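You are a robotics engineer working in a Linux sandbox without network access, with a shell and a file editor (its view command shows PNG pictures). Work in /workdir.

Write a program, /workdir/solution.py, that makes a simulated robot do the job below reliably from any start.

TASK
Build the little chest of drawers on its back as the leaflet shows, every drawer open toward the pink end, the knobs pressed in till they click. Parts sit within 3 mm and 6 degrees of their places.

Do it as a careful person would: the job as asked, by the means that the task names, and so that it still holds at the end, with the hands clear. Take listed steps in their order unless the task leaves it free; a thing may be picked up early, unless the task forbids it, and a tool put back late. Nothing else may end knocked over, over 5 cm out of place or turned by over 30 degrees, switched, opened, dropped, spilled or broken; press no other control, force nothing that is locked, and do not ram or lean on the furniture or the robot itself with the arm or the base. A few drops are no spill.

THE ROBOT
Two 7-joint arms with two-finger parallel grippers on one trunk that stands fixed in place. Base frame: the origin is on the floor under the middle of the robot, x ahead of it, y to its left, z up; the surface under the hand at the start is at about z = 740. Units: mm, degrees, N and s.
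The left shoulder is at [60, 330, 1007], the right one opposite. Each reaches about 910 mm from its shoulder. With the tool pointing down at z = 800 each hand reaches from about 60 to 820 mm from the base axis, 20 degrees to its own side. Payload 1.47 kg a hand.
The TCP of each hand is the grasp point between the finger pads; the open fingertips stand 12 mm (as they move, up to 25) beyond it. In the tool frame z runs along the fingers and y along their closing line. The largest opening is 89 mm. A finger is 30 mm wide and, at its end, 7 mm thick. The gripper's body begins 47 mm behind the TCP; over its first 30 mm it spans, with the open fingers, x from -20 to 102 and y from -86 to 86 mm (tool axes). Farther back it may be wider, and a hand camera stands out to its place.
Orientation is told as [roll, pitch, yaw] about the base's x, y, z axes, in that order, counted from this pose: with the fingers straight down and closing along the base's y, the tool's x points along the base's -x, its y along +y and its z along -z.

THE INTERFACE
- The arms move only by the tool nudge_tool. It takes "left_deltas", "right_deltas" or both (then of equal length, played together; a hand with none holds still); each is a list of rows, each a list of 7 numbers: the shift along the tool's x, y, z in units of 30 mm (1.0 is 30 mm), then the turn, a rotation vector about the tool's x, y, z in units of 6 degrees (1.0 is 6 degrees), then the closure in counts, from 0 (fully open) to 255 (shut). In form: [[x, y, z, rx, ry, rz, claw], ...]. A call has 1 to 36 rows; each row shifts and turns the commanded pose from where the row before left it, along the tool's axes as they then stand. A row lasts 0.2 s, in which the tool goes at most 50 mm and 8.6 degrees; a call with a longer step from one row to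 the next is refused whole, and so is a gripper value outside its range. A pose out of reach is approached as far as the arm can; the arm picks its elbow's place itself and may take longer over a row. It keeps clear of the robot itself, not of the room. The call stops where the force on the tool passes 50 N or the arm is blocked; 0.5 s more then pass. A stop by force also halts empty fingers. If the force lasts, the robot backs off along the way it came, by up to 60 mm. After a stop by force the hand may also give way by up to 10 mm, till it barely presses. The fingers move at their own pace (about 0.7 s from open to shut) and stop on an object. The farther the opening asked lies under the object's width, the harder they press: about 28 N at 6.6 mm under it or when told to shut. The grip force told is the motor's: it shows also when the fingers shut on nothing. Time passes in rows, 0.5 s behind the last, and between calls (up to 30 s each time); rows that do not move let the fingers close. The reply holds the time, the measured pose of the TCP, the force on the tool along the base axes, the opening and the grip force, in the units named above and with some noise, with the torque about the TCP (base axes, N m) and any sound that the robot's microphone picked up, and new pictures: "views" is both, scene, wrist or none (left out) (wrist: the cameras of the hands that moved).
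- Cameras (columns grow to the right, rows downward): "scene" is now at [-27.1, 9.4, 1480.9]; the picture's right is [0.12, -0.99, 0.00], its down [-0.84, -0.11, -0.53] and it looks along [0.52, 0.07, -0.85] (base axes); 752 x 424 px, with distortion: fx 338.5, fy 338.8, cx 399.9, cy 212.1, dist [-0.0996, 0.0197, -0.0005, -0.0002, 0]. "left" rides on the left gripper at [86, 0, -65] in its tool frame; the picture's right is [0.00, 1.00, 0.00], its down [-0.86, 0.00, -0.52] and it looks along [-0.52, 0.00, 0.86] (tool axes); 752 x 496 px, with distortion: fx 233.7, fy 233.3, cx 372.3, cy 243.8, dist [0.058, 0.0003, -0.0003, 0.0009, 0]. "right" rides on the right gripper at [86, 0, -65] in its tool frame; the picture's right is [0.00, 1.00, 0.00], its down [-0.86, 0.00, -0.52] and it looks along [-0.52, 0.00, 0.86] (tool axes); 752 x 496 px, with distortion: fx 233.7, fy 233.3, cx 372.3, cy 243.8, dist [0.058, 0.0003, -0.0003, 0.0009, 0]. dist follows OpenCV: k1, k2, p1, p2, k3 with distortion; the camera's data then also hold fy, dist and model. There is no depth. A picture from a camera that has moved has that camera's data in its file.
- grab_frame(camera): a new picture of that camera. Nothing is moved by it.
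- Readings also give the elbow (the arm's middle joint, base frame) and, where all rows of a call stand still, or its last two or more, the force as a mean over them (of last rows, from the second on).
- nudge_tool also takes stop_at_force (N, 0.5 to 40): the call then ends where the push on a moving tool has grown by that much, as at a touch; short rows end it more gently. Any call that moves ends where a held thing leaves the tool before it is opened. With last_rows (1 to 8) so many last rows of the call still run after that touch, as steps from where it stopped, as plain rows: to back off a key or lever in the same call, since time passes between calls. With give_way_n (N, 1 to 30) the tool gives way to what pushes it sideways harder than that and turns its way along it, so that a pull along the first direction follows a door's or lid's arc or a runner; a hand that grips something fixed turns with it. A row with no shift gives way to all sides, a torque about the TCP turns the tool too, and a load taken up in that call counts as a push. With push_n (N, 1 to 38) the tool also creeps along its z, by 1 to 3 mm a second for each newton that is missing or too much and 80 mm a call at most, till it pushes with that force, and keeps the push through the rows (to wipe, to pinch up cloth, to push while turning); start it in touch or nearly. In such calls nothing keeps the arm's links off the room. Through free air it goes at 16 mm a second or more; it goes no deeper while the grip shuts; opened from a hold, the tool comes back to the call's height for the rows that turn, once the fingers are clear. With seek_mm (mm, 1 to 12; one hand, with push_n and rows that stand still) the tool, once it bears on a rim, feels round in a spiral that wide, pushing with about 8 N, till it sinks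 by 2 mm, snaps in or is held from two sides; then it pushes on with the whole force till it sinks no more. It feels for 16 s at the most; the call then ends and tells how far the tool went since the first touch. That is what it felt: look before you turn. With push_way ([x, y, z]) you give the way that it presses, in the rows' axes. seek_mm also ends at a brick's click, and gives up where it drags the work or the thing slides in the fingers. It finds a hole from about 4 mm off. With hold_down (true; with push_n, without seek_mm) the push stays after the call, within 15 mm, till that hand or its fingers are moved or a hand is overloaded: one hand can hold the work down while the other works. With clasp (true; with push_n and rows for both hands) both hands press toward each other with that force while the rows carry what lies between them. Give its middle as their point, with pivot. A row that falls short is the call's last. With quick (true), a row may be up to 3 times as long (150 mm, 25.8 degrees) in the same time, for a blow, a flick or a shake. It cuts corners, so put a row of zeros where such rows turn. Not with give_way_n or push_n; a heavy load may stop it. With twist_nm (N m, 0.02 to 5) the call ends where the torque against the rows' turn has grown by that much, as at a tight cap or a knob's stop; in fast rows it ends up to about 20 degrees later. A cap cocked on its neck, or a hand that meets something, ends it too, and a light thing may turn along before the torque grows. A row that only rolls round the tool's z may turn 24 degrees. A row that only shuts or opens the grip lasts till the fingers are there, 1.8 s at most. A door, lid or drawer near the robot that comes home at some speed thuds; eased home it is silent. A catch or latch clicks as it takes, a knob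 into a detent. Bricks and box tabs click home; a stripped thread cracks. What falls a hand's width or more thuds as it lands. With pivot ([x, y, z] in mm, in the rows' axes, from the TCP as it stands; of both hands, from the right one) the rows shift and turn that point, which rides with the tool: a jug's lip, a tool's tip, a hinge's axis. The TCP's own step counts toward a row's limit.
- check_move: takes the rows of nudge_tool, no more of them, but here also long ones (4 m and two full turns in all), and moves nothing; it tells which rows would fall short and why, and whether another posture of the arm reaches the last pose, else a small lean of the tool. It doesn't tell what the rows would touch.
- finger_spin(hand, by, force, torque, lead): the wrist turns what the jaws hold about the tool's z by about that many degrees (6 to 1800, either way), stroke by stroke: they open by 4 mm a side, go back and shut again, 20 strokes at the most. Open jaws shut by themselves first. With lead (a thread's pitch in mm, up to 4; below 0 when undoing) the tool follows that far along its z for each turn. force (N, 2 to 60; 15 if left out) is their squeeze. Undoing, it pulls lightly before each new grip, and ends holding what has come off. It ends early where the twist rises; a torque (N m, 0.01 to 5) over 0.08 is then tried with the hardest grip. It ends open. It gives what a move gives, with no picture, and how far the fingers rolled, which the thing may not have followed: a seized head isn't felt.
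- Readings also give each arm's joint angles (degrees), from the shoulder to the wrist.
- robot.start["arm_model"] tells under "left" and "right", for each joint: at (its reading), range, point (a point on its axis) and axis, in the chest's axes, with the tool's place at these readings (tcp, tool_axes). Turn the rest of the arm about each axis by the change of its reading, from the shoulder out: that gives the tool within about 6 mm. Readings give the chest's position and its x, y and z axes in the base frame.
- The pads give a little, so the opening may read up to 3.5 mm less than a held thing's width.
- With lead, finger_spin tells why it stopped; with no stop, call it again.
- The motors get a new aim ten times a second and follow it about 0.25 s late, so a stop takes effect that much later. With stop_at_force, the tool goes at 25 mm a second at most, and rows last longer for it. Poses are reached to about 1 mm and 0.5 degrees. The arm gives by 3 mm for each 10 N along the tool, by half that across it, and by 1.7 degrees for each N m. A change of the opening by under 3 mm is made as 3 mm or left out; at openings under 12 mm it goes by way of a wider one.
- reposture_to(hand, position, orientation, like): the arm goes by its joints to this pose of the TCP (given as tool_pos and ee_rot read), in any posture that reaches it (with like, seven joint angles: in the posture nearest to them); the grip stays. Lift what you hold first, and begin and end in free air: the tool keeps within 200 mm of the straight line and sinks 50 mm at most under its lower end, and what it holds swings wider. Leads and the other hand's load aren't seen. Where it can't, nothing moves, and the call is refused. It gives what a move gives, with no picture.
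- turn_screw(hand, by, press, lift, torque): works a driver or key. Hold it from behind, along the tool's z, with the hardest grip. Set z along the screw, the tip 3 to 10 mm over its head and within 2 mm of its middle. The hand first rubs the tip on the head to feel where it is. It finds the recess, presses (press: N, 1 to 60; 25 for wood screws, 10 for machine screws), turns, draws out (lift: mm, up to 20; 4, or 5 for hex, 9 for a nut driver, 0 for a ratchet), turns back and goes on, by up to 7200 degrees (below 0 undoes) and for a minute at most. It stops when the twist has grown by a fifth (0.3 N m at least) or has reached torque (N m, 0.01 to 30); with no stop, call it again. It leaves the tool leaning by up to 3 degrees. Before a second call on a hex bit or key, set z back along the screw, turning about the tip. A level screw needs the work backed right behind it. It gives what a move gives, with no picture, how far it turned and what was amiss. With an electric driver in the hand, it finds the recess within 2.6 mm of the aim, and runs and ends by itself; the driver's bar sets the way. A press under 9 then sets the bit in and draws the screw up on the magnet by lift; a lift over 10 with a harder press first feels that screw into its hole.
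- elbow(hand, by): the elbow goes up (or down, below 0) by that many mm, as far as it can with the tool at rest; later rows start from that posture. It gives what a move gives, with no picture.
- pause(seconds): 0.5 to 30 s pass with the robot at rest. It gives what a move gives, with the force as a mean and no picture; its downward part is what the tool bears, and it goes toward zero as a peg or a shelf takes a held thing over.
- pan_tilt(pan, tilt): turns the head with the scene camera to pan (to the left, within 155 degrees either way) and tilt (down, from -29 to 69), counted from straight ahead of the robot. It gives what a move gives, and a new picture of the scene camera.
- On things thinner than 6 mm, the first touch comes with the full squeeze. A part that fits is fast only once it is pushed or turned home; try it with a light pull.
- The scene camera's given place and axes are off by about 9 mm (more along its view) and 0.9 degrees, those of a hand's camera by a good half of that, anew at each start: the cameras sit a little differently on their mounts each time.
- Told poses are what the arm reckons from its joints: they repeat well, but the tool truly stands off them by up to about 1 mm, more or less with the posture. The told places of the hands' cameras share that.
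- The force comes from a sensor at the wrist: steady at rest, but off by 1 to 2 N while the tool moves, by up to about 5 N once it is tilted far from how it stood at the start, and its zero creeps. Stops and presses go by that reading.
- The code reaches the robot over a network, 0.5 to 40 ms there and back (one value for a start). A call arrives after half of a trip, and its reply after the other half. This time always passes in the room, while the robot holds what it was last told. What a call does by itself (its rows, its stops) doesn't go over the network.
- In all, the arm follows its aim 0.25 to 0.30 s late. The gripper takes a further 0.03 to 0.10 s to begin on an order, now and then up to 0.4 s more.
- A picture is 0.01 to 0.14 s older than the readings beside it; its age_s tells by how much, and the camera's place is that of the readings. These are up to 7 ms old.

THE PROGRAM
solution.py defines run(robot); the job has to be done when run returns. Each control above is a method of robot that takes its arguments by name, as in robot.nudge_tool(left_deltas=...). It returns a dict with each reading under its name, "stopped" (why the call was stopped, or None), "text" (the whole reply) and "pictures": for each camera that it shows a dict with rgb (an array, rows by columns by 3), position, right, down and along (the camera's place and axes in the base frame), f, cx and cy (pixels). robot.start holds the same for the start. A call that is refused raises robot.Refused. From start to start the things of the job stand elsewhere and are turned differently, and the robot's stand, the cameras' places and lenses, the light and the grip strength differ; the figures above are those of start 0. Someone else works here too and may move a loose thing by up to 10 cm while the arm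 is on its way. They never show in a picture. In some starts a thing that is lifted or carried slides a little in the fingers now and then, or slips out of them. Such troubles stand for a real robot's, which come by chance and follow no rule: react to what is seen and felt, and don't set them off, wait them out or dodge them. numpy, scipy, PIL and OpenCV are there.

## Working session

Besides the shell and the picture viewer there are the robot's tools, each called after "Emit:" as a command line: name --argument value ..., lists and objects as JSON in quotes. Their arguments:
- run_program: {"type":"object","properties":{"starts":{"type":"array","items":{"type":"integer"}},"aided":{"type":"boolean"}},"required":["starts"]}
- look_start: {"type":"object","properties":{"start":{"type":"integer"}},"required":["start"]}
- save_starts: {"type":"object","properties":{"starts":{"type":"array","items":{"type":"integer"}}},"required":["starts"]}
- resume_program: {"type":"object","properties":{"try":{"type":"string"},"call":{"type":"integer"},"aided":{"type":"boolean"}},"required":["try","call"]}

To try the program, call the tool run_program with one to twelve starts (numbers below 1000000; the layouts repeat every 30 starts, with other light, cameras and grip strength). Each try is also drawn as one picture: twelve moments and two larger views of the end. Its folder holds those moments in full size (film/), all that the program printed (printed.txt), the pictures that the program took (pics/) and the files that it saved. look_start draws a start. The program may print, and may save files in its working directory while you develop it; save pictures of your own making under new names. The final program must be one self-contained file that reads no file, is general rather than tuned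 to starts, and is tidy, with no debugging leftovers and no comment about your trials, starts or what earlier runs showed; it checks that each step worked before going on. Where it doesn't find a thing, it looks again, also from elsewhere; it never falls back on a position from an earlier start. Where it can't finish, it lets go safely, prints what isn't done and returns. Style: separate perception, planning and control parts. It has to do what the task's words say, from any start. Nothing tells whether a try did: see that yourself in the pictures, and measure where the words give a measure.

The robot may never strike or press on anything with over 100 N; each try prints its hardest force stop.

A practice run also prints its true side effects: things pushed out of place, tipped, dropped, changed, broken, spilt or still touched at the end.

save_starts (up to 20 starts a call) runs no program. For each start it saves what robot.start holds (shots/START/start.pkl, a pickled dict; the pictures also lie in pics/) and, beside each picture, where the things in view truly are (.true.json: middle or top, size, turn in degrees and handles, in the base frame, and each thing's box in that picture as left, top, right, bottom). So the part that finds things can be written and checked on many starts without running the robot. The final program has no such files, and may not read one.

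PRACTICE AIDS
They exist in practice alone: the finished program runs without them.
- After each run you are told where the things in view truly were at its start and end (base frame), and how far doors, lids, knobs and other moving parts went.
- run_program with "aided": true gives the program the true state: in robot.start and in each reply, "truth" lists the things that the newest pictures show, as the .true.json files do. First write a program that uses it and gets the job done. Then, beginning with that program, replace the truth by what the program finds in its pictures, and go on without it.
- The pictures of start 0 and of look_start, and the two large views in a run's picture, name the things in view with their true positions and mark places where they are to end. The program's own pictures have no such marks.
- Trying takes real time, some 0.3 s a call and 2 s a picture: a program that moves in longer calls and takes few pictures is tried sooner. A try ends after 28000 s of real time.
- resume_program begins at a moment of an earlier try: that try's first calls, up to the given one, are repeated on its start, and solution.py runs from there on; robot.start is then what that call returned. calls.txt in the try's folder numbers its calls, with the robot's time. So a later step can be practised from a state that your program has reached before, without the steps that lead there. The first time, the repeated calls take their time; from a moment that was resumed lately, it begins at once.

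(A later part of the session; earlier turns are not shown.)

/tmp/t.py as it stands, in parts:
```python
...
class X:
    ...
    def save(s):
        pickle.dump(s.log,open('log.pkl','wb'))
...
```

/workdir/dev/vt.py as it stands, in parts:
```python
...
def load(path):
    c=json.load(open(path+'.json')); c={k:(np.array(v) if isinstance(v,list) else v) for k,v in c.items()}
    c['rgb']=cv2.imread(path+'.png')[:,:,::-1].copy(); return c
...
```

```bash
cd /workdir; cut -c1-170 runs/005_start1/printed.txt | grep -v "^left go" | head -95; ls runs/005_start1/pics | grep png | tr '\n' ' '
```

```text
right rep [ 350. -400. 1000.] err [0.2 0.3 0.2] [0.2 0.  0.1] dq [-0.8  0.   0.6 -0.1  0.6  0.1 -0.6] [-14. -36.   0. 143.  -0.  72.  76.] dt 5.2 None
time_s: 5.2
left_tool_pos: [383.6, 258.4, 1073.6]
left_ee_rot: [0.0, 0.0, -0.1]
left_force: [-0.1, 0.0, -0.1]
left_wrist_torque: [0.0, -0.01, 0.0]
left_opening: 88.9
left_finger_force: 0.2
left_joint angles: [8.5, -28.6, 3.0, 126.3, 1.4, 82.4, -169.1]
left_elbow: [-34.0, 341.0, 1289.0]
right_tool_po
left rep [430. 156. 900.] err [ 0.  -0.5  0. ] [-0.2  0.2 -0.2] dq [-2.4 -0.   2.3 -0.   0.7  0.2 -0.8] [ 25.  -6.   0. 136.  -0.  51. -65.] dt 2.8 None
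pause [429.9, 155.8, 900.2] [0.2, 0.2, 89.7] F [-0.1, 0.1, -0.1] op 88.9 0.1 t 9.5 None
0.2 [429.9, 155.8, 900.2] [0.2, 0.2, 89.7] F [-0.2, 0.0, 0.0] op 88.9 0.0 t 10.2 None
0.2 [429.9, 155.8, 900.2] [0.2, 0.2, 89.7] F [-0.1, 0.3, -0.1] op 88.9 0.1 t 11.0 None
0.2 [429.9, 155.8, 900.2] [0.2, 0.2, 89.7] F [0.1, -0.1, -0.1] op 88.9 0.1 t 11.7 None
-0.2 [429.9, 155.8, 900.2] [0.2, 0.2, 89.7] F [-0.2, 0.0, -0.1] op 88.9 0.0 t 12.5 None
-0.2 [429.9, 155.8, 900.2] [0.2, 0.2, 89.7] F [-0.2, -0.1, 0.0] op 88.9 0.1 t 13.2 None
0.5 [429.9, 155.8, 900.2] [0.2, 0.2, 89.7] F [-0.1, 0.0, -0.1] op 88.9 0.0 t 13.9 None
0.5 [429.9, 154.9, 900.4] [0.2, 0.2, 89.7] F [0.0, 0.0, -0.1] op 88.9 0.0 t 14.7 None
-1 [429.7, 155.9, 900.2] [0.2, 0.2, 89.7] F [-0.1, 0.0, -0.2] op 88.9 0.0 t 15.4 None
1 [430.0, 154.9, 900.2] [0.2, 0.2, 89.7] F [-0.1, 0.0, -0.1] op 88.9 0.1 t 16.2 None
0 [430.0, 155.0, 900.1] [0.2, 0.2, 89.7] F [-0.2, 0.1, -0.1] op 88.9 0.1 t 16.9 None
0 [430.0, 155.0, 900.1] [0.2, 0.2, 89.7] F [-0.1, 0.0, -0.2] op 88.9 0.0 t 17.7 None
3 [430.4, 151.8, 900.1] [0.2, 0.2, 89.7] F [0.0, 0.0, -0.2] op 88.9 0.0 t 18.4 None
-3 [429.9, 155.1, 900.1] [0.2, 0.3, 89.7] F [0.0, -0.1, -0.1] op 88.9 0.2 t 19.1 None
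0.2 [429.9, 154.9, 900.3] [0.2, 0.2, 89.7] F [0.0, 0.1, -0.2] op 88.9 0.0 t 19.9 None
0.2 [429.9, 154.9, 900.2] [0.2, 0.2, 89.7] F [0.0, 0.0, -0.1] op 88.9 0.0 t 20.6 None
0.2 [429.9, 154.9, 900.2] [0.2, 0.2, 89.7] F [0.0, 0.0, -0.2] op 88.9 0.1 t 21.4 None
-0.2 [429.9, 154.9, 900.2] [0.2, 0.2, 89.7] F [0.1, 0.0, -0.1] op 88.9 0.0 t 22.1 None
-0.2 [429.9, 154.9, 900.2] [0.2, 0.2, 89.7] F [0.0, -0.1, 0.0] op 88.9 0.0 t 22.9 None
0.5 [429.9, 154.9, 900.2] [0.2, 0.2, 89.7] F [0.0, 0.0, 0.0] op 88.9 0.1 t 23.6 None
0.5 [428.8, 154.9, 900.2] [0.2, 0.2, 89.7] F [0.1, 0.0, -0.2] op 88.9 0.1 t 24.4 None
-1 [430.0, 154.9, 900.4] [0.2, 0.2, 89.7] F [0.0, 0.0, -0.2] op 88.9 0.0 t 25.1 None
1 [428.8, 154.9, 900.3] [0.2, 0.2, 89.7] F [0.1, 0.0, -0.2] op 88.9 0.1 t 25.8 None
0 [428.9, 154.9, 900.4] [0.2, 0.2, 89.7] F [0.1, 0.2, -0.2] op 88.9 0.0 t 26.6 None
0 [428.9, 154.9, 900.4] [0.2, 0.2, 89.7] F [-0.1, 0.1, -0.2] op 88.9 0.1 t 27.3 None
3 [425.9, 154.5, 900.0] [0.2, 0.2, 89.7] F [0.3, 0.2, -0.3] op 88.9 0.1 t 28.1 None
-3 [429.5, 154.9, 900.7] [0.2, 0.3, 89.7] F [0.0, 0.0, -0.2] op 88.9 0.0 t 28.8 None
0.2 [429.2, 154.9, 900.3] [0.2, 0.2, 89.7] F [0.2, 0.1, -0.3] op 88.9 0.0 t 29.6 None
0.2 [429.2, 154.9, 900.4] [0.2, 0.2, 89.7] F [0.3, 0.0, -0.2] op 88.9 0.2 t 30.3 None
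-0.2 [429.2, 154.9, 900.4] [0.2, 0.2, 89.7] F [0.2, 0.0, -0.1] op 88.9 0.0 t 31.0 None
-0.2 [429.2, 154.9, 900.4] [0.2, 0.2, 89.7] F [0.2, 0.1, -0.2] op 88.9 0.0 t 31.8 None
1 [429.3, 154.9, 900.4] [0.2, 0.2, 89.2] F [0.2, 0.0, -0.2] op 88.9 0.1 t 32.5 None
-1 [429.3, 154.9, 900.4] [0.2, 0.2, 89.7] F [0.1, 0.0, -0.2] op 88.9 0.0 t 33.3 None
down60 [428.3, 155.3, 839.7] [-0.1, 0.1, 90.2] F [0.3, 0.0, -0.2] op 88.9 0.0 t 34.6 None
pause [428.5, 155.1, 840.5] [-0.1, 0.1, 90.2] F [0.2, 0.2, -0.3] op 88.9 0.1 t 35.7 None
pause [428.5, 155.1, 840.4] [-0.1, 0.1, 90.2] F [0.2, 0.3, -0.1] op 88.9 0.1 t 36.7 None
pause [428.5, 155.1, 840.5] [-0.1, 0.1, 90.2] F [0.2, 0.2, -0.2] op 88.9 0.0 t 37.7 None
up60 [428.5, 154.9, 900.1] [-0.1, 0.1, 90.2] F [0.2, 0.0, -0.2] op 88.9 0.1 t 39.4 None
pause [428.4, 154.9, 899.9] [-0.1, 0.1, 90.2] F [0.0, 0.0, -0.3] op 88.9 0.1 t 40.4 None
left rep [430. 156. 880.] err [ 0.1  0.2 -0.3] [ 0.1 -0.  -0.1] dq [-7.8 -0.   7.7 -0.1  0.7  0.1 -0.6] [ 25.  -4.   0. 137.   0.  47.  25.] dt 2.5 None
left rep [430. 156. 880.] err [0.2 0.4 0.1] [0.  0.  0.2] dq [-2.5 -0.1  2.5 -0.   0.2  0.   0. ] [ 25.  -4.   0. 137.  -0.  47. 115.] dt 2.6 None
left rep [430. 156. 880.] err [-0.4  0.5 -0.5] [-0.1  0.   0. ] dq [ 5.6 -0.1 -5.6  0.2 -0.5 -0.1  0.3] [  25.   -5.    0.  137.   -0.   47. -155.] dt 6.0 None
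left rep [430. 156. 830.] err [-0.2  0.4 -0.2] [ 0.1  0.2 -0.2] dq [ 4.3  0.1 -4.4 -0.1  0.3  0.3 -0.5] [  25.    2.    0.  140.   -0.   38. -110.] dt 1.6 None
left rep [430. 156. 830.] err [0.3 0.5 0.1] [-0.2  0.1 -0. ] dq [ 4.5  0.  -4.7  0.   0.6 -0.  -0.7] [ 25.   2.   0. 140.  -0.  38. -20.] dt 2.5 None
left rep [430. 156. 830.] err [-0.2 -0.4  0.3] [-0.1 -0.   0.1] dq [ 4.8 -0.1 -4.8  0.1  0.4 -0.1 -0.2] [ 25.   2.   0. 140.  -0.  38.  70.] dt 2.6 None
left rep [401. 330. 870.] err [ 0.   0.7 -0.1] [-0.3  0.1  0.1] dq [ 0.3  0.  -0.5 -0.1  0.2  0.2 -0.3] [ -0. -16.   0. 151.  -0.  45.  -0.] dt 2.1 None
left rep [401. 349. 850.] err [-0.2  0.5 -0.1] [-0.2 -0.1  0. ] dq [ 0.3 -0.1 -0.5  0.1  0.1 -0.1 -0.2] [ -3. -14.   0. 153.  -0.  41. -93.] dt 2.6 None
left rep [401. 400. 850.] err [-0.2  0.2  0.3] [-0.3 -0.   0.1] dq [-0.4 -0.1  0.2  0.   0.5  0.1 -0.4] [ -12.  -12.    0.  151.    0.   41. -102.] dt 1.0 None
left rep [401. 380. 850.] err [0.4 0.  0.5] [ 0.2 -0.1 -0.1] dq [ 2.9 -0.1 -3.  -0.  -1.2 -0.   0.8] [  -8.  -13.    0.  152.   -0.   41. -138.] dt 1.4 None
left rep [350. 349. 850.] err [-0.5  0.   0.1] [-0.1 -0.1  0.1] dq [-0.1 -0.2  0.1  0.2  0.3 -0.1 -0.2] [ -4. -25.   0. 162.  -0.  43.  -4.] dt 3.4 None
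left rep [560. 300. 860.] err [0.4 0.  0.3] [ 0.1 -0.   0. ] dq [ 1.3  0.  -1.3 -0.2  0.3  0.1 -0.3] [  3.  13.   0. 119.  -0.  48. -87.] dt 2.4 None
left rep [560. 300. 860.] err [-0.1  0.1 -0.6] [ 0.1 -0.1  0.1] dq [-3.8  0.   4.   0.1 -1.3 -0.2  1.1] [   3.   13.    0.  119.   -0.   48. -132.] dt 1.6 None
left rep [540. 300. 850.] err [-0.1 -0.1 -0.1] [-0.1 -0.   0. ] dq [-2.3 -0.   2.4  0.1 -0.6 -0.1  0.4] [   4.   11.    0.  124.   -0.   45. -156.] dt 1.3 None
left rep [480. 300. 880.] err [-0.3 -0.4  0. ] [ 0.3 -0.2 -0.2] dq [ 2.8 -0.1 -2.6  0.2 -0.5 -0.1  0.3] [  4.  -2.   0. 135.  -0.  47.  -6.] dt 3.7 None
left rep [430. 156. 880.] err [-0.3  0.   0.1] [-0.2 -0.1 -0.1] dq [-6.3 -0.2  6.2  0.3  0.9 -0.2 -0.8] [ 25.  -4.   0. 137.  -0.  47. -65.] dt 1.9 None
('touch', 0) [430.1, 156.3, 755.0] [0.1, -0.3, 90.0] F [0.1, 0.6, 1.6] op 88.9 0.4 t 89.2 None
('touch', 0) [430.0, 156.3, 755.1] [0.1, -0.3, 90.0] F [0.0, 0.6, 0.8] op 88.9 0.1 t 90.2 stopped in row 2 (left hand): the force on the tool changed by as much as was as
('touch', 60) [430.2, 155.9, 761.9] [0.0, 0.2, 90.0] F [0.3, 0.2, 0.3] op 68.0 0.3 t 96.8 stopped in row 22 (left hand): the force on the tool changed by as much as was a
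('touch', 120) [430.0, 156.3, 766.0] [0.0, -0.1, 90.1] F [0.0, 0.4, 0.1] op 46.7 0.0 t 102.7 stopped in row 18 (left hand): the force on the tool changed by as much as wa
('touch', 160) [430.0, 155.5, 767.5] [0.0, -0.1, 90.1] F [0.1, 0.2, 0.4] op 32.7 0.0 t 108.4 stopped in row 18 (left hand): the force on the tool changed by as much as wa
('touch', 200) [430.1, 156.1, 768.0] [0.0, -0.1, 90.1] F [0.2, -0.3, 0.2] op 18.6 0.0 t 114.1 stopped in row 16 (left hand): the force on the tool changed by as much as w
('touch', 215) [430.0, 156.1, 768.0] [0.0, 0.2, 89.7] F [0.3, -0.1, 0.3] op 14.1 0.1 t 119.6 stopped in row 16 (left hand): the force on the tool changed by as much as wa
('touch', 240) [430.0, 156.2, 767.6] [0.0, 0.2, 90.3] F [0.2, 0.1, 0.5] op 6.1 0.1 t 125.3 stopped in row 18 (left hand): the force on the tool changed by as much as was 
('touch', 255) [429.5, 155.9, 767.1] [0.1, -0.3, 89.7] F [0.3, 0.1, 0.3] op 0.0 22.7 t 131.1 stopped in row 18 (left hand): the force on the tool changed by as much as wa
left rep [ 450.  100. 1000.] err [ 0.  -0.2 -0.3] [ 0.1  0.2 -0.3] dq [-6.8  0.2  6.7 -0.2  0.5  0.2 -0.6] [ 31.  -4.   0. 116.  -0.  68. -59.] dt 1.2 None
right rep [ 450. -120. 1000.] err [-0.2  0.4 -0.3] [ 0.  -0.1  0.1] dq [-0.3  0.   0.3  0.   0.1  0.  -0.2] [  3.  -9.   0. 136.  66.  70.  58.] dt 2.0 None
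left rep [ 450.  100. 1000.] err [ 0.1  0.2 -0.1] [-0.2  0.1  0. ] dq [-10.3  -0.1   9.8   0.    1.1  -0.   -0.9] [ 31.  -4.   0. 116.  -0.  68.  31.] dt 2.5 None
left rep [ 450.  100. 1000.] err [-0.2  0.1 -0.1] [-0.1 -0.3 -0.2] dq [-2.2 -0.3  2.2  0.3  0.1 -0.3 -0.2] [ 31.  -4.   0. 116.  -0.  68. 121.] dt 2.5 None
000_left.png 000_right.png 000_scene.png 004_left.png 044_left.png 053_left.png 055_left.png 058_left.png 060_left.png 062_left.png 065_left.png 067_left.png 069_left.png 072_left.png 074_left.png 076_left.png 079_left.png 081_left.png 083_left.png 086_left.png 093_left.png 098_left.png 103_left.png 108_left.png 112_left.png 117_left.png 122_left.png 127_left.png 132_right.png 135_right.png 137_right.png 139_right.png 141_right.png 142_scene.png 
```

```bash
cd /workdir; python3 - <<'E'
import cv2,numpy as np
d='runs/005_start1/pics/'
def L(n): return cv2.rotate(cv2.imread(d+n+'.png'),cv2.ROTATE_180)
def z(im,x,y,w,h,k): return cv2.resize(im[y:y+h,x:x+w],None,fx=k,fy=k,interpolation=cv2.INTER_CUBIC)
ims=[z(L(f'{n}_right'),226,0,300,400,1.7) for n in (132,135,137,139,141)]
ims.append(z(L('117_left'),226,0,300,400,1.7))
im=np.vstack([np.hstack(ims[:3]),np.hstack(ims[3:])])
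im=(255*(im/255.)**0.6).astype(np.uint8)
cv2.imwrite('v/a.png',im)
E
```

```text
(no output)
```

View /workdir/v/a.png

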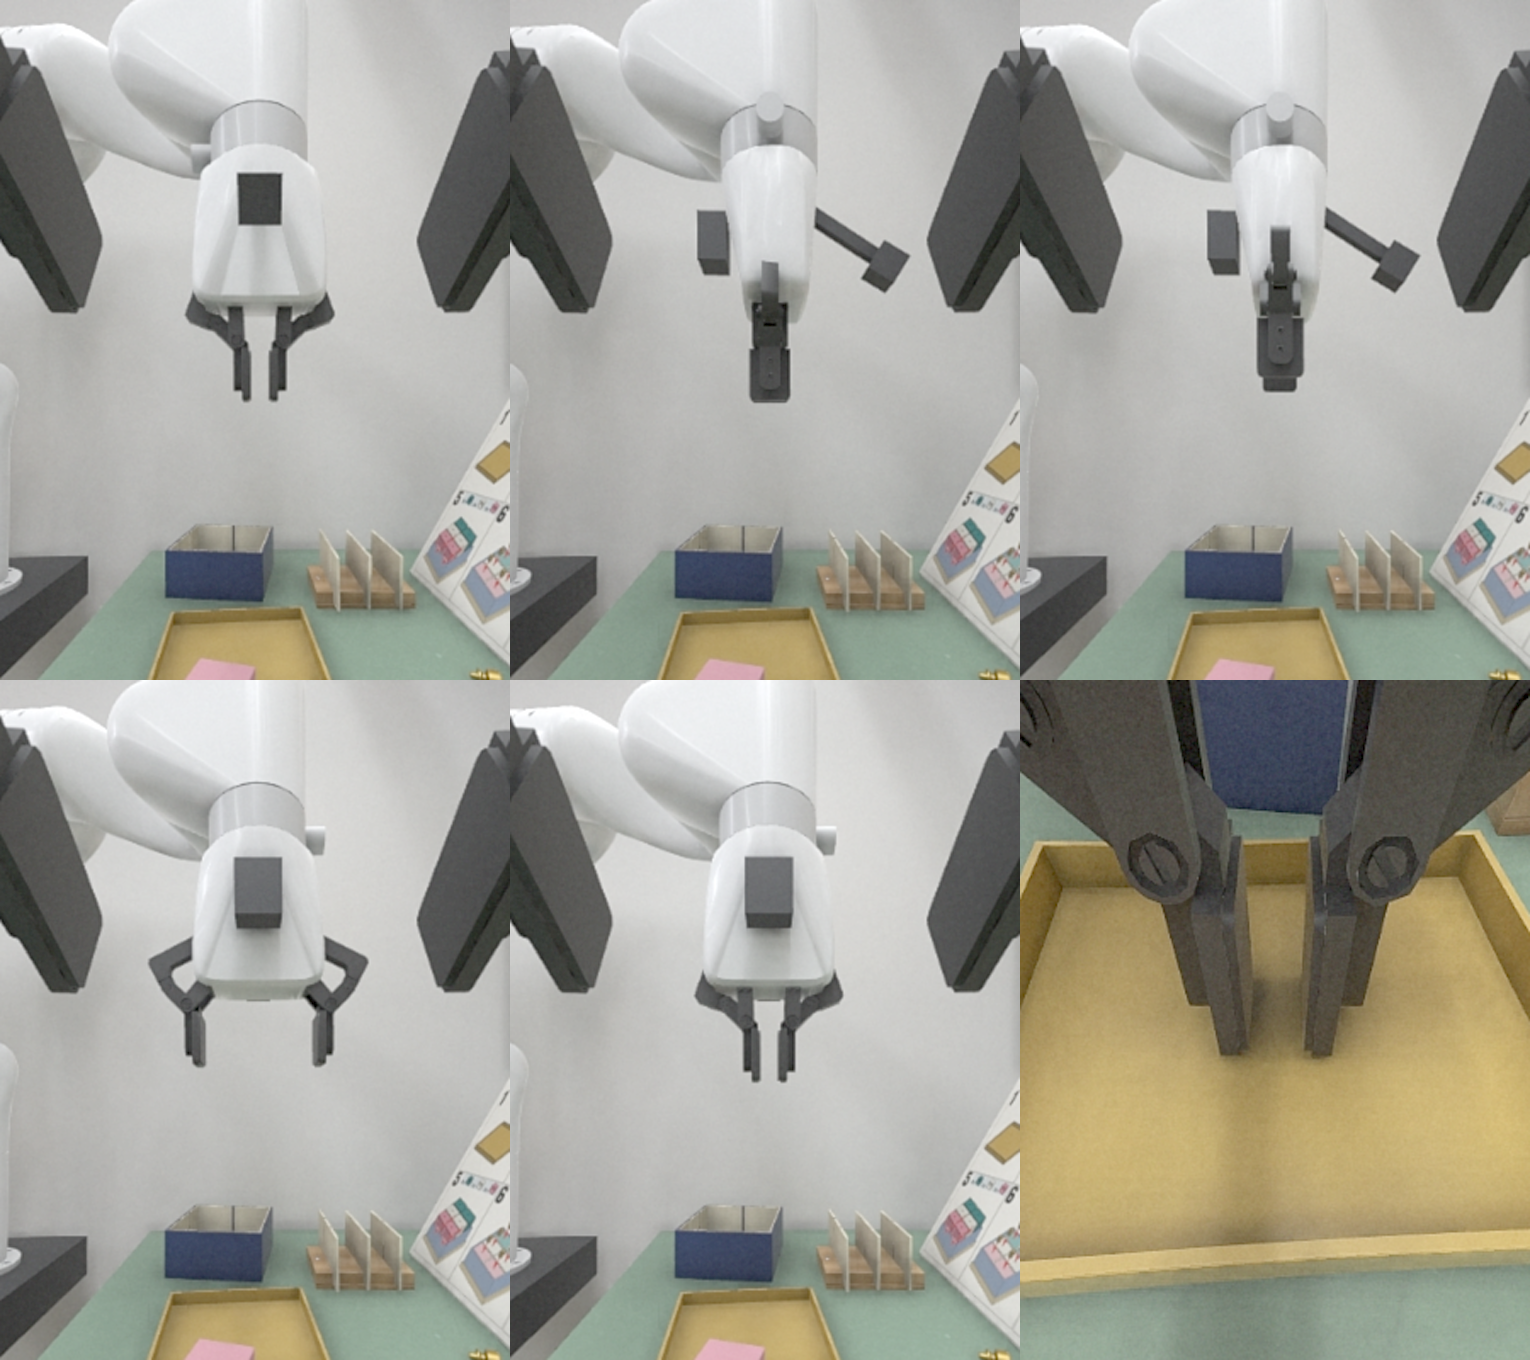

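```bash
cd /workdir; mkdir -p src; cat > src/00_head.py <<'E'
"""Builds the six-drawer chest on its back, as its leaflet shows.

Lengths are in mm and angles in degrees. Poses are 4 x 4 matrices in the robot's base frame.
The file has five parts: geometry, the models of the parts and the robot, perception, planning,
and control, which ends with the job itself.
"""
import itertools
import math

import cv2
import numpy as np
from scipy import ndimage
from scipy.spatial.transform import Rotation

E
cat > src/10_geometry.py <<'E'

# ======================================================================================
# Geometry
# ======================================================================================

UP = np.array([0.0, 0.0, 1.0])


def unit(v):
    v = np.asarray(v, float)
    return v / np.maximum(np.linalg.norm(v, axis=-1, keepdims=True), 1e-12)


def wrap(angle, period=360.0):
    return (angle + period / 2) % period - period / 2


def rotation(vector):
    """The matrix of a rotation vector given in degrees."""
    return cv2.Rodrigues(np.radians(np.asarray(vector, float)))[0]


def rotation_vector(matrix):
    return Rotation.from_matrix(matrix[:3, :3]).as_rotvec(degrees=True)


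def pose(position=(0, 0, 0), axes=None):
    result = np.eye(4)
    result[:3, 3] = position
    if axes is not None:
        result[:3, :3] = axes
    return result


def shift(x=0.0, y=0.0, z=0.0):
    return pose((x, y, z))


def turn(x=0.0, y=0.0, z=0.0):
    return pose(axes=rotation((x, y, z)))


def flat_pose(x, y, z, yaw):
    return pose((x, y, z), rotation((0, 0, yaw)))


def twist(values):
    """The pose of three shifts and a rotation vector."""
    return pose(values[:3], rotation(values[3:]))


def inverse(frame):
    return pose(-frame[:3, :3].T @ frame[:3, 3], frame[:3, :3].T)


def apply(frame, points):
    return np.asarray(points, float) @ frame[:3, :3].T + frame[:3, 3]


def yaw_of(frame):
    return math.degrees(math.atan2(frame[1, 0], frame[0, 0]))


def tilt_of(frame):
    return math.degrees(math.acos(np.clip(frame[2, 2], -1, 1)))


def gap(a, b):
    """Distance and angle between two poses."""
    return np.linalg.norm(a[:3, 3] - b[:3, 3]), np.linalg.norm(rotation_vector(a[:3, :3].T @ b[:3, :3]))


class Boxes:
    """A set of boxes, each with a pose and half sizes."""

    def __init__(self, frames=(), halves=()):
        self.frames = np.array(frames, float).reshape(-1, 4, 4)
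        self.halves = np.array(halves, float).reshape(-1, 3)

    @staticmethod
    def spanning(*spans):
        """Upright boxes, each given as (x0, x1, y0, y1, z0, z1)."""
        limits = np.array(spans, float).reshape(-1, 3, 2)
        return Boxes([pose(c) for c in limits.mean(2)], np.abs(limits[:, :, 1] - limits[:, :, 0]) / 2)

    def __add__(self, other):
        return Boxes(np.concatenate([self.frames, other.frames]), np.concatenate([self.halves, other.halves]))

    def moved(self, frame):
        return Boxes(frame @ self.frames, self.halves)

    def grown(self, margin):
        return Boxes(self.frames, np.maximum(self.halves + margin, 0.01))

    def _local(self, points):
        return (points[None] - self.frames[:, None, :3, 3]) @ self.frames[:, :3, :3]

    def distance(self, points):
        """The distance of each point from the nearest box; below zero inside one."""
        if not len(self.frames):
            return np.full(len(points), np.inf)
        excess = np.abs(self._local(points)) - self.halves[:, None]
        return (np.linalg.norm(np.maximum(excess, 0), axis=2) + np.minimum(excess.max(2), 0)).min(0)

    def hide(self, eye, points):
        """Whether a box lies between the eye and each point."""
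        if not len(self.frames):
            return np.zeros(len(points), bool)
        start = self._local(eye[None])
        way = self._local(points) - start
        way[np.abs(way) < 1e-9] = 1e-9
        a, b = (-self.halves[:, None] - start) / way, (self.halves[:, None] - start) / way
        enter, leave = np.minimum(a, b).max(2), np.maximum(a, b).min(2)
        return ((enter < leave) & (enter < 1) & (enter > 0)).any(0)

    def surface(self, spacing):
        """Points on the faces of the boxes."""
        points = []
        for frame, half in zip(self.frames, self.halves):
            ticks = [np.linspace(-h, h, int(math.ceil(2 * h / spacing)) + 1) for h in half]
            grid = np.stack(np.meshgrid(*ticks, indexing="ij"), -1).reshape(-1, 3)
            points.append(apply(frame, grid[(np.abs(grid) > half - 1e-6).any(1)]))
        return np.concatenate(points)
E
cat > dev/m1.py <<'E'
import sys,pickle
exec(open('src/00_head.py').read()+open('src/10_geometry.py').read())
np.set_printoptions(suppress=True,precision=3,linewidth=160)
from scipy.optimize import least_squares
log=pickle.load(open('runs/005_start1/log.pkl','rb'))
R0=np.diag([-1.,1,-1])
def tool(r,h): return pose(r[h+'_tool_pos'],Rotation.from_euler('xyz',r[h+'_ee_rot'],degrees=True).as_matrix()@R0)
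def cam(c): return pose(c['position'],np.array([c['right'],c['down'],c['along']]).T)
print(log[0][2].keys())
E
python3 dev/m1.py
```

```text
dict_keys(['stopped', 'text', 'taken', 'pictures'])
```

```bash
cd /workdir; cat >> dev/m1.py <<'E'
print(log[0][2]['text'],log[0][2]['taken'])
for h in ('left','right'):
    M=[]
    for s in range(30):
        d=pickle.load(open(f'shots/{s}/start.pkl','rb'))
        m=d['arm_model'][h]
        T=pose(d[h+'_tool_pos'],np.array(m['tool_axes']).T)
        T=tool(d,h)
        M.append(inverse(T)@cam(d['pictures'][h]))
    M=np.array(M);print(M.mean(0).round(4),M.std(0))
    print([ (d['pictures'][h][k]) for k in ('f','fy','cx','cy','dist')])
E
python3 dev/m1.py
```

```text
dict_keys(['stopped', 'text', 'taken', 'pictures'])
taken 
[[  0.     -0.856  -0.517  85.458]
 [  1.     -0.      0.      0.356]
 [ -0.001  -0.517   0.856 -64.177]
 [  0.      0.      0.      1.   ]] [[0.001 0.001 0.001 0.161]
 [0.    0.001 0.001 0.133]
 [0.001 0.001 0.001 0.185]
 [0.    0.    0.    0.   ]]
[233.7, 233.3, 372.3, 243.8, array([ 0.058,  0.   , -0.   ,  0.001,  0.   ])]
[[  0.     -0.856  -0.517  85.936]
 [  1.     -0.      0.     -0.073]
 [ -0.     -0.517   0.856 -65.415]
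 [  0.      0.      0.      1.   ]] [[0.001 0.    0.001 0.116]
 [0.    0.001 0.001 0.157]
 [0.001 0.001 0.    0.194]
 [0.    0.    0.    0.   ]]
[233.7, 233.3, 372.3, 243.8, array([ 0.058,  0.   , -0.   ,  0.001,  0.   ])]
```

```bash
cd /workdir; cat > src/30_pictures.py <<'E'

# ======================================================================================
# Perception: pictures, and fitting the edges of a model to them
# ======================================================================================


def sample(image, pixels):
    """The image's values at fractional pixels."""
    flat = np.ascontiguousarray(pixels, np.float32).reshape(-1, 2)
    padded = np.zeros((-(-len(flat) // 1024) * 1024 or 1024, 2), np.float32)
    padded[:len(flat)] = flat
    values = cv2.remap(image, padded.reshape(-1, 1024, 2), None, cv2.INTER_LINEAR, borderMode=cv2.BORDER_REPLICATE)
    return values.reshape(len(padded), -1)[:len(flat)].reshape(pixels.shape[:-1] + image.shape[2:])


class Camera:
    """What has been learnt about how a camera truly sits on its mount."""

    def __init__(self):
        self.correction = np.eye(4)


class Picture:
    """A picture with its camera's pose; `tool` and `screens` are the hand and what it hides."""

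    def __init__(self, data, camera, tool=None, screens=None):
        self.rgb = np.asarray(data["rgb"])
        self.camera, self.tool, self.screens = camera, tool, screens or Boxes()
        left, _, right = np.linalg.svd(np.array([data["right"], data["down"], data["along"]], float).T)
        self.told = pose(data["position"], left @ right)
        self.focal = np.array([data["f"], data.get("fy", data["f"])], float)
        self.centre = np.array([data["cx"], data["cy"]], float)
        self.dist = np.array(data.get("dist", np.zeros(5)), float)
        self.smooth = cv2.GaussianBlur(self.rgb.astype(np.float32), (0, 0), 0.6)
        self._tensor = None

    @property
    def frame(self):
        return self.told @ self.camera.correction

    @property
    def eye(self):
        return self.frame[:3, 3]

    def project(self, points, frame=None):
        frame = self.frame if frame is None else frame
        local = (np.asarray(points, float) - frame[:3, 3]) @ frame[:3, :3]
        depth = np.maximum(local[..., 2], 1e-3)
        x, y = np.clip(local[..., 0] / depth, -2.5, 2.5), np.clip(local[..., 1] / depth, -2.5, 2.5)
        k1, k2, p1, p2, k3 = self.dist
        r2 = x * x + y * y
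        radial = 1 + r2 * (k1 + r2 * (k2 + r2 * k3))
        bent = np.stack([x * radial + 2 * p1 * x * y + p2 * (r2 + 2 * x * x),
                         y * radial + p1 * (r2 + 2 * y * y) + 2 * p2 * x * y], -1)
        return bent * self.focal + self.centre

    def rays(self, pixels):
        matrix = np.array([[self.focal[0], 0, self.centre[0]], [0, self.focal[1], self.centre[1]], [0, 0, 1]])
        criteria = (cv2.TERM_CRITERIA_COUNT, 25, 0)
        flat = cv2.undistortPointsIter(np.asarray(pixels, float).reshape(-1, 1, 2), matrix, self.dist, None, None,
                                       criteria).reshape(-1, 2)
        return unit(np.c_[flat, np.ones(len(flat))] @ self.frame[:3, :3].T)

    def on_level(self, pixels, height):
        """Where the rays through these pixels meet a level plane."""
        rays = self.rays(pixels)
        return self.eye + rays * ((height - self.eye[2]) / np.minimum(rays[:, 2], -1e-3))[:, None]

    def inside(self, pixels, margin=4):
        height, width = self.rgb.shape[:2]
        return ((pixels > margin) & (pixels < np.array([width, height]) - 1 - margin)).all(-1)

    def shows(self, points, screens=None):
        """Whether each point is in the picture and hidden neither by the hand nor by the screens."""
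        ahead = (points - self.eye) @ self.frame[:3, 2] > 10
        seen = ahead & self.inside(self.project(points))
        for boxes in (self.screens, screens):
            if boxes is not None and seen.any():
                seen[seen] = ~boxes.hide(self.eye, points[seen])
        return seen

    def edge_strength(self, pixels, normals):
        """How plainly an edge across each normal shows at the pixels, from 0 to 1."""
        if self._tensor is None:
            gx, gy = (cv2.Sobel(self.smooth, cv2.CV_32F, dx, 1 - dx, scale=1 / 8) for dx in (1, 0))
            self._tensor = np.dstack([(gx * gx).sum(2), (gx * gy).sum(2), (gy * gy).sum(2)])
        xx, xy, yy = np.moveaxis(sample(self._tensor, pixels), -1, 0)
        nx, ny = normals[..., 0], normals[..., 1]
        across = np.maximum(xx * nx * nx + 2 * xy * nx * ny + yy * ny * ny, 0)
        strength = np.maximum(np.sqrt(across) - np.sqrt(np.maximum(xx + yy - across, 0)), 0)
        return strength / (strength + 8)


class Outline:
    """The edge points of a shape that one picture shows, and where they were found in it."""

    def __init__(self, picture, shape, frame, screens=None):
        self.picture = picture
        points, tangents = shape.edges(apply(inverse(frame), picture.eye))
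        blocks = shape.boxes.grown(-0.2).moved(frame)
        seen = picture.shows(apply(frame, points), blocks + screens if screens else blocks)
        points, tangents = points[seen], tangents[seen]
        along = picture.project(apply(frame, points + tangents)) - picture.project(apply(frame, points))
        scale = picture.focal[0] / np.linalg.norm(apply(frame, points) - picture.eye, axis=1)
        clear = np.linalg.norm(along, axis=1) > 0.25 * scale
        self.points, self.along = points[clear], unit(along[clear])
        self.normals = self.along[:, ::-1] * (1, -1)
        self.found = self.weights = np.zeros(len(self.points))

    def strength(self, frames):
        """The summed edge strength for each of many poses."""
        points = self.points @ frames[:, :3, :3].transpose(0, 2, 1) + frames[:, None, :3, 3]
        return self.picture.edge_strength(self.picture.project(points), self.normals).sum(1)

    def match(self, frame, reach):
        """Looks for the edges within `reach` pixels across the model's edges."""
        if not len(self.points):
            return self
        pixels = self.picture.project(apply(frame, self.points))
        steps = np.arange(-reach - 1, reach + 1.01, 0.5)
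        grid = (pixels[:, None, None] + steps[:, None, None] * self.normals[:, None, None]
                + np.array([-1.5, -0.5, 0.5, 1.5])[:, None] * self.along[:, None, None])
        profile = sample(self.picture.smooth, grid).mean(2)
        slope = np.linalg.norm(profile[:, 2:] - profile[:, :-2], axis=2)
        middle = slope[:, 1:-1]
        peaks = (middle >= slope[:, :-2]) & (middle >= slope[:, 2:])
        merit = peaks * np.sqrt(middle) * np.exp(-0.5 * (steps[2:-2] / (0.7 * reach)) ** 2)
        rows, best = np.arange(len(pixels)), merit.argmax(1)
        before, top, after = (slope[rows, best + k] for k in range(3))
        offset = steps[best + 2] + 0.25 * np.clip((after - before) / np.maximum(2 * top - before - after, 1e-6), -1, 1)
        self.found = (pixels * self.normals).sum(1) + offset
        self.weights = peaks[rows, best] * np.clip((top - 2.5) / 8, 0, 1)
        return self

    def errors(self, frame, camera_frame=None):
        """How many pixels each model edge lies off the edge found."""
        return (self.picture.project(apply(frame, self.points), camera_frame) * self.normals).sum(1) - self.found


def minimise(errors, weights, spread, start=None, rounds=4, tolerance=0.5):
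    """Robust least squares on pixel errors; `spread` is how far each unknown may be from zero."""
    spread = np.asarray(spread, float)
    values = np.zeros(len(spread)) if start is None else np.array(start, float)
    free = np.flatnonzero(spread > 0)
    base = errors(values)
    slopes = np.stack([(errors(values + 0.01 * np.eye(len(values))[k]) - base) / 0.01 for k in free], 1)
    step = np.zeros(len(free))
    for _ in range(rounds):
        trust = weights / (1 + ((base + slopes @ step) / tolerance) ** 2)
        normal = slopes.T @ (slopes * trust[:, None]) + np.diag(spread[free] ** -2.0)
        step = -np.linalg.solve(normal, slopes.T @ (trust * base) + values[free] / spread[free] ** 2)
    values[free] += step
    return values


def search_pose(pictures, shape, frame, ranges, screens=None):
    """The pose with the plainest edges among offsets in the shape's axes; ranges: {axis: (half span, step)}."""
    outlines = [Outline(p, shape, frame, screens) for p in pictures]
    ticks = [np.arange(-ranges[k][0], ranges[k][0] + 1e-6, ranges[k][1]) if k in ranges else [0.0] for k in range(6)]
    offsets = np.array(list(itertools.product(*ticks)))
    frames = np.tile(np.eye(4), (len(offsets), 1, 1))
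    frames[:, :3, :3] = Rotation.from_rotvec(offsets[:, 3:], degrees=True).as_matrix()
    frames[:, :3, 3] = offsets[:, :3]
    frames = frame @ frames
    batches = np.array_split(frames, len(frames) // 500 + 1)
    merit = sum(np.concatenate([o.strength(b) for b in batches]) for o in outlines if len(o.points))
    return frames[np.argmax(merit)] if np.ndim(merit) else frame


def fit_pose(pictures, shape, frame, spread, screens=None, reaches=(2.5, 1.5, 1.5), prior=None):
    """Refines a pose on the edges. Gives it with the share of the visible edges that agree."""
    prior = frame if prior is None else prior
    offset = inverse(prior) @ frame
    values = np.r_[offset[:3, 3], rotation_vector(offset)]
    for reach in reaches:
        outlines = [Outline(p, shape, frame, screens).match(frame, reach) for p in pictures]
        weights = np.concatenate([o.weights for o in outlines])
        if len(weights) < 12:
            return frame, 0.0

        def errors(v, outlines=outlines):
            return np.concatenate([o.errors(prior @ twist(v)) for o in outlines])

        values = minimise(errors, weights, spread, values)
        frame = prior @ twist(values)
    return frame, float(np.mean((np.abs(errors(values)) < 0.8) & (weights > 0.15)))
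E
cat > dev/m2.py <<'E'
import sys,pickle,json
exec(open('src/00_head.py').read()+open('src/10_geometry.py').read()+open('src/30_pictures.py').read())
sys.path.insert(0,'dev'); import vt
np.set_printoptions(suppress=True,precision=2,linewidth=160)
class Shape:
    def __init__(s,boxes,segs,sp=4):
        s.boxes=boxes;P=[];T=[]
        for a,b in segs:
            a=np.array(a,float);b=np.array(b,float);L=np.linalg.norm(b-a);n=max(1,int((L-3)/sp))
            for t in (np.arange(n)+.5)/n: P.append(a+(b-a)*(1.5+t*(L-3))/L);T.append((b-a)/L)
        s.P=np.array(P);s.T=np.array(T)
    def edges(s,eye): return s.P,s.T
def loop(a,b,z): c=[(a,b,z),(-a,b,z),(-a,-b,z),(a,-b,z)];return [(c[i],c[(i+1)%4]) for i in range(4)]
def posts(a,b,z0,z1): return [((i*a,j*b,z0),(i*a,j*b,z1)) for i in (1,-1) for j in (1,-1)]
def frame_boxes(a,b,w,z0,z1): return Boxes.spanning((a-w,a,-b,b,z0,z1),(-a,w-a,-b,b,z0,z1),(-a,a,b-w,b,z0,z1),(-a,a,-b,w-b,z0,z1))
tray=Shape(frame_boxes(66,71.5,3,0,16)+Boxes.spanning((-66,66,-71.5,71.5,0,3)),loop(66,71.5,16)+loop(66,71.5,0)+posts(66,71.5,0,16))
sleeve=Shape(frame_boxes(62.5,68,5,0,60),loop(62.5,68,60)+loop(62.5,68,0)+posts(62.5,68,0,60))
drawer=Shape(Boxes.spanning((-27,27,-19,19,0,60)),loop(27,19,60)+loop(27,19,0)+posts(27,19,0,60))
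cam=Camera()
MOUNT=pose([85.46,.36,-64.18],np.array([[0,-.856,-.517],[1,0,0],[0,-.517,.856]]))
fing=Boxes.spanning((-16,16,43,60,-40,13),(-16,16,-60,-43,-40,13),(-10,10,-88,88,-100,-30))
def pic(n,run='005_start1'):
    p=Picture(vt.load(f'runs/{run}/pics/{n}'),cam); p.screens=fing.moved(p.told@inverse(MOUNT)); return p
pics=[pic(f'{n:03d}_left') for n in (4,44,53,55,58,60,62,65,67,69,72,74,76,79,81,83,86)]
objs=[(tray,flat_pose(430,156,740,-86)),(sleeve,flat_pose(401,349,740,172))]+[(drawer,flat_pose(x,y,740,a)) for x,y,a in [(315,1,-156),(421,21,-106),(344,-109,-88),(434,-92,135)]]
def others(i): 
    b=Boxes()
    for j,(s,T) in enumerate(objs):
        if j!=i:b=b+s.boxes.moved(T)
    return b
import time;t0=time.time()
n=len(objs);vals=np.zeros(7+3*n)
def frames(v): return [objs[i][1]@twist([v[7+3*i],v[8+3*i],v[6],0,0,v[9+3*i]]) for i in range(n)]
for reach in (12,8,5,3,2,1.5,1.5):
    F=frames(vals);cam.correction=twist(vals[:6])
    O=[(i,Outline(p,objs[i][0],F[i],others(i)).match(F[i],reach)) for p in pics for i in range(n)]
    w=np.concatenate([o.weights for i,o in O])
    def err(v):
        F=frames(v);C=twist(v[:6]);return np.concatenate([o.errors(F[i],o.picture.told@C) for i,o in O])
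    vals=minimise(err,w,[5]*3+[1]*3+[.1]+[5]*(3*n),vals,tolerance=reach/3)
    e=err(vals);print(reach,vals,np.median(np.abs(e[w>.5])),len(e),time.time()-t0)
cam.correction=twist(vals[:6]);F=frames(vals)
for p in pics:
    out=[]
    for i in (0,1):
        T,q=fit_pose([p],objs[i][0],F[i],[5,5,5,0,0,5],others(i));d=inverse(F[i])@T
        out.append(str(np.r_[T[:3,3]-F[i][:3,3],yaw_of(d),q]))
    print(p.eye,*out)
pickle.dump((cam.correction,F),open('/tmp/cal1.pkl','wb'))
E
python3 dev/m2.py
```

```text
12 [-1.08  2.5   3.01  0.2  -0.02 -0.14  0.01 -0.04 -0.56 -0.52  0.55 -0.82  0.1   0.3   0.58 -0.47 -0.47 -0.5  -2.14  2.18 -2.42 -1.62  0.89  0.42 -2.26] 1.784864081362798 5416 0.17495465278625488
8 [-0.41  2.44  3.99  0.06 -0.3  -0.23  0.   -0.03 -0.86 -0.65  0.46 -1.1   0.18  2.48  1.45 -0.32  0.69 -0.74 -2.21  5.16 -3.82 -0.51  0.05  1.99 -4.04] 1.3879362987339903 5275 0.3382441997528076
5 [-0.21  2.14  4.02 -0.04 -0.35 -0.28  0.01  0.02 -0.83 -0.62  0.55 -1.28  0.28  3.74  2.27  0.21  2.31 -0.64 -2.22  5.73 -3.8   0.31 -0.78  3.01 -5.31] 1.0980592734638321 5218 0.4885396957397461
3 [-0.04  2.15  3.86 -0.03 -0.41 -0.27  0.    0.09 -0.81 -0.68  0.47 -1.52  0.25  4.51  2.49  0.15  3.28 -0.75 -2.09  5.59 -3.84  0.79 -0.83  3.58 -5.69] 0.8494148318456496 5201 0.6289448738098145
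2 [-0.02  2.26  3.74 -0.01 -0.42 -0.27  0.    0.13 -0.8  -0.74  0.43 -1.64  0.24  4.88  2.49 -0.06  3.87 -0.88 -2.05  5.52 -3.83  0.91 -0.71  3.88 -5.75] 0.6992816833347888 5198 0.7636005878448486
1.5 [ 0.04  2.28  3.59  0.   -0.45 -0.26  0.    0.21 -0.78 -0.78  0.44 -1.63  0.2   5.18  2.44 -0.3   4.29 -0.98 -2.13  5.45 -3.76  1.31 -0.65  4.16 -5.82] 0.6095418411770197 5197 0.8986241817474365
1.5 [ 0.12  2.29  3.44  0.   -0.49 -0.26  0.    0.28 -0.76 -0.81  0.46 -1.59  0.14  5.39  2.42 -0.39  4.56 -1.   -2.16  5.31 -3.5   2.32 -0.6   4.46 -6.07] 0.5947167193260583 5194 1.0308938026428223
[429.39  74.13 962.61] [ 0.51  0.85 -2.3   0.03  0.79] [-0.52 -0.17 -0.17 -0.05  0.67]
[428.27  73.44 902.42] [ 0.26  0.15 -0.08 -0.02  0.71] [ 1.17 -2.83  3.39  0.46  0.83]
[511.96 155.19 942.14] [-0.12  0.21 -2.81  0.02  0.82] [-2.14  0.   -0.91  0.05  0.49]
[430.34 237.86 942.84] [-0.61 -0.39 -2.07  0.    0.75] [ 0.41  0.58  0.15 -0.09  0.65]
[347.74 156.81 942.13] [-0.43  0.64  1.32  0.02  0.84] [0.22 0.77 0.4  0.24 0.65]
[371.86  99.02 892.32] [-0.2   0.04 -0.56 -0.06  0.87] [ 1.34  0.02  1.49 -0.65  0.7 ]
[488.07  98.65 892.43] [-0.07  0.01 -0.36 -0.01  1.  ] [ 2.08 -1.49  3.73  0.33  1.  ]
[488.05 213.56 892.55] [ 0.13 -0.42 -0.29 -0.04  0.85] [ 0.12  0.17  0.6  -0.02  0.19]
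[482.85 330.56 932.15] [-0.48 -1.83 -2.82 -0.    0.51] [-0.93 -0.38 -1.93 -0.23  0.68]
[400.48 267.73 912.72] [0. 0. 0. 0. 0.] [ 0.3  -0.28 -0.42 -0.2   0.73]
[400.07 319.03 912.92] [0. 0. 0. 0. 0.] [-0.07 -0.36 -0.35 -0.24  0.98]
[348.22 317.94 912.64] [ 0.29 -0.1   0.1   0.18  0.3 ] [ 0.99 -0.18  0.06 -0.17  0.79]
[431.26 348.67 912.63] [-0.52  0.24  0.11  0.22  0.46] [ 0.36 -0.28  1.67 -0.31  0.86]
[559.98 218.24 922.73] [-1.04 -0.02 -0.77  0.15  0.56] [-2.41  0.71 -0.82 -0.43  0.58]
[501.86 242.33 921.84] [-1.39 -0.57  0.01 -0.4   0.66] [ 0.16  0.78 -1.75  0.2   0.34]
[462.88 272.59 912.24] [-0.09  0.1   0.02  0.09  0.33] [ 0.57  0.63 -0.76  0.16  0.32]
[559.8  284.65 942.73] [ 0.75 -1.85  0.3  -0.14  0.91] [ 1.65  0.41  2.19 -0.12  0.91]
```

```bash
cd /workdir; cat >> dev/m2.py <<'E'
def overlay(p,items,k=3,box=None):
    im=cv2.resize(p.rgb,None,fx=k,fy=k,interpolation=cv2.INTER_CUBIC)
    for s,T,scr in items:
        o=Outline(p,s,T,scr)
        for u in p.project(apply(T,o.points)): cv2.circle(im,(int(round((u[0]+.5)*k-.5)),int(round((u[1]+.5)*k-.5))),1,(255,0,0),-1)
    if box: im=im[box[1]*k:box[3]*k,box[0]*k:box[2]*k]
    return im
it=[(objs[i][0],F[i],others(i)) for i in range(n)]
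vt.save('v/a.png',np.vstack([overlay(pics[j],it,2,(0,30,752,400)) for j in (2,4)]))
E
python3 dev/m2.py >/dev/null
```

```text
(no output)
```

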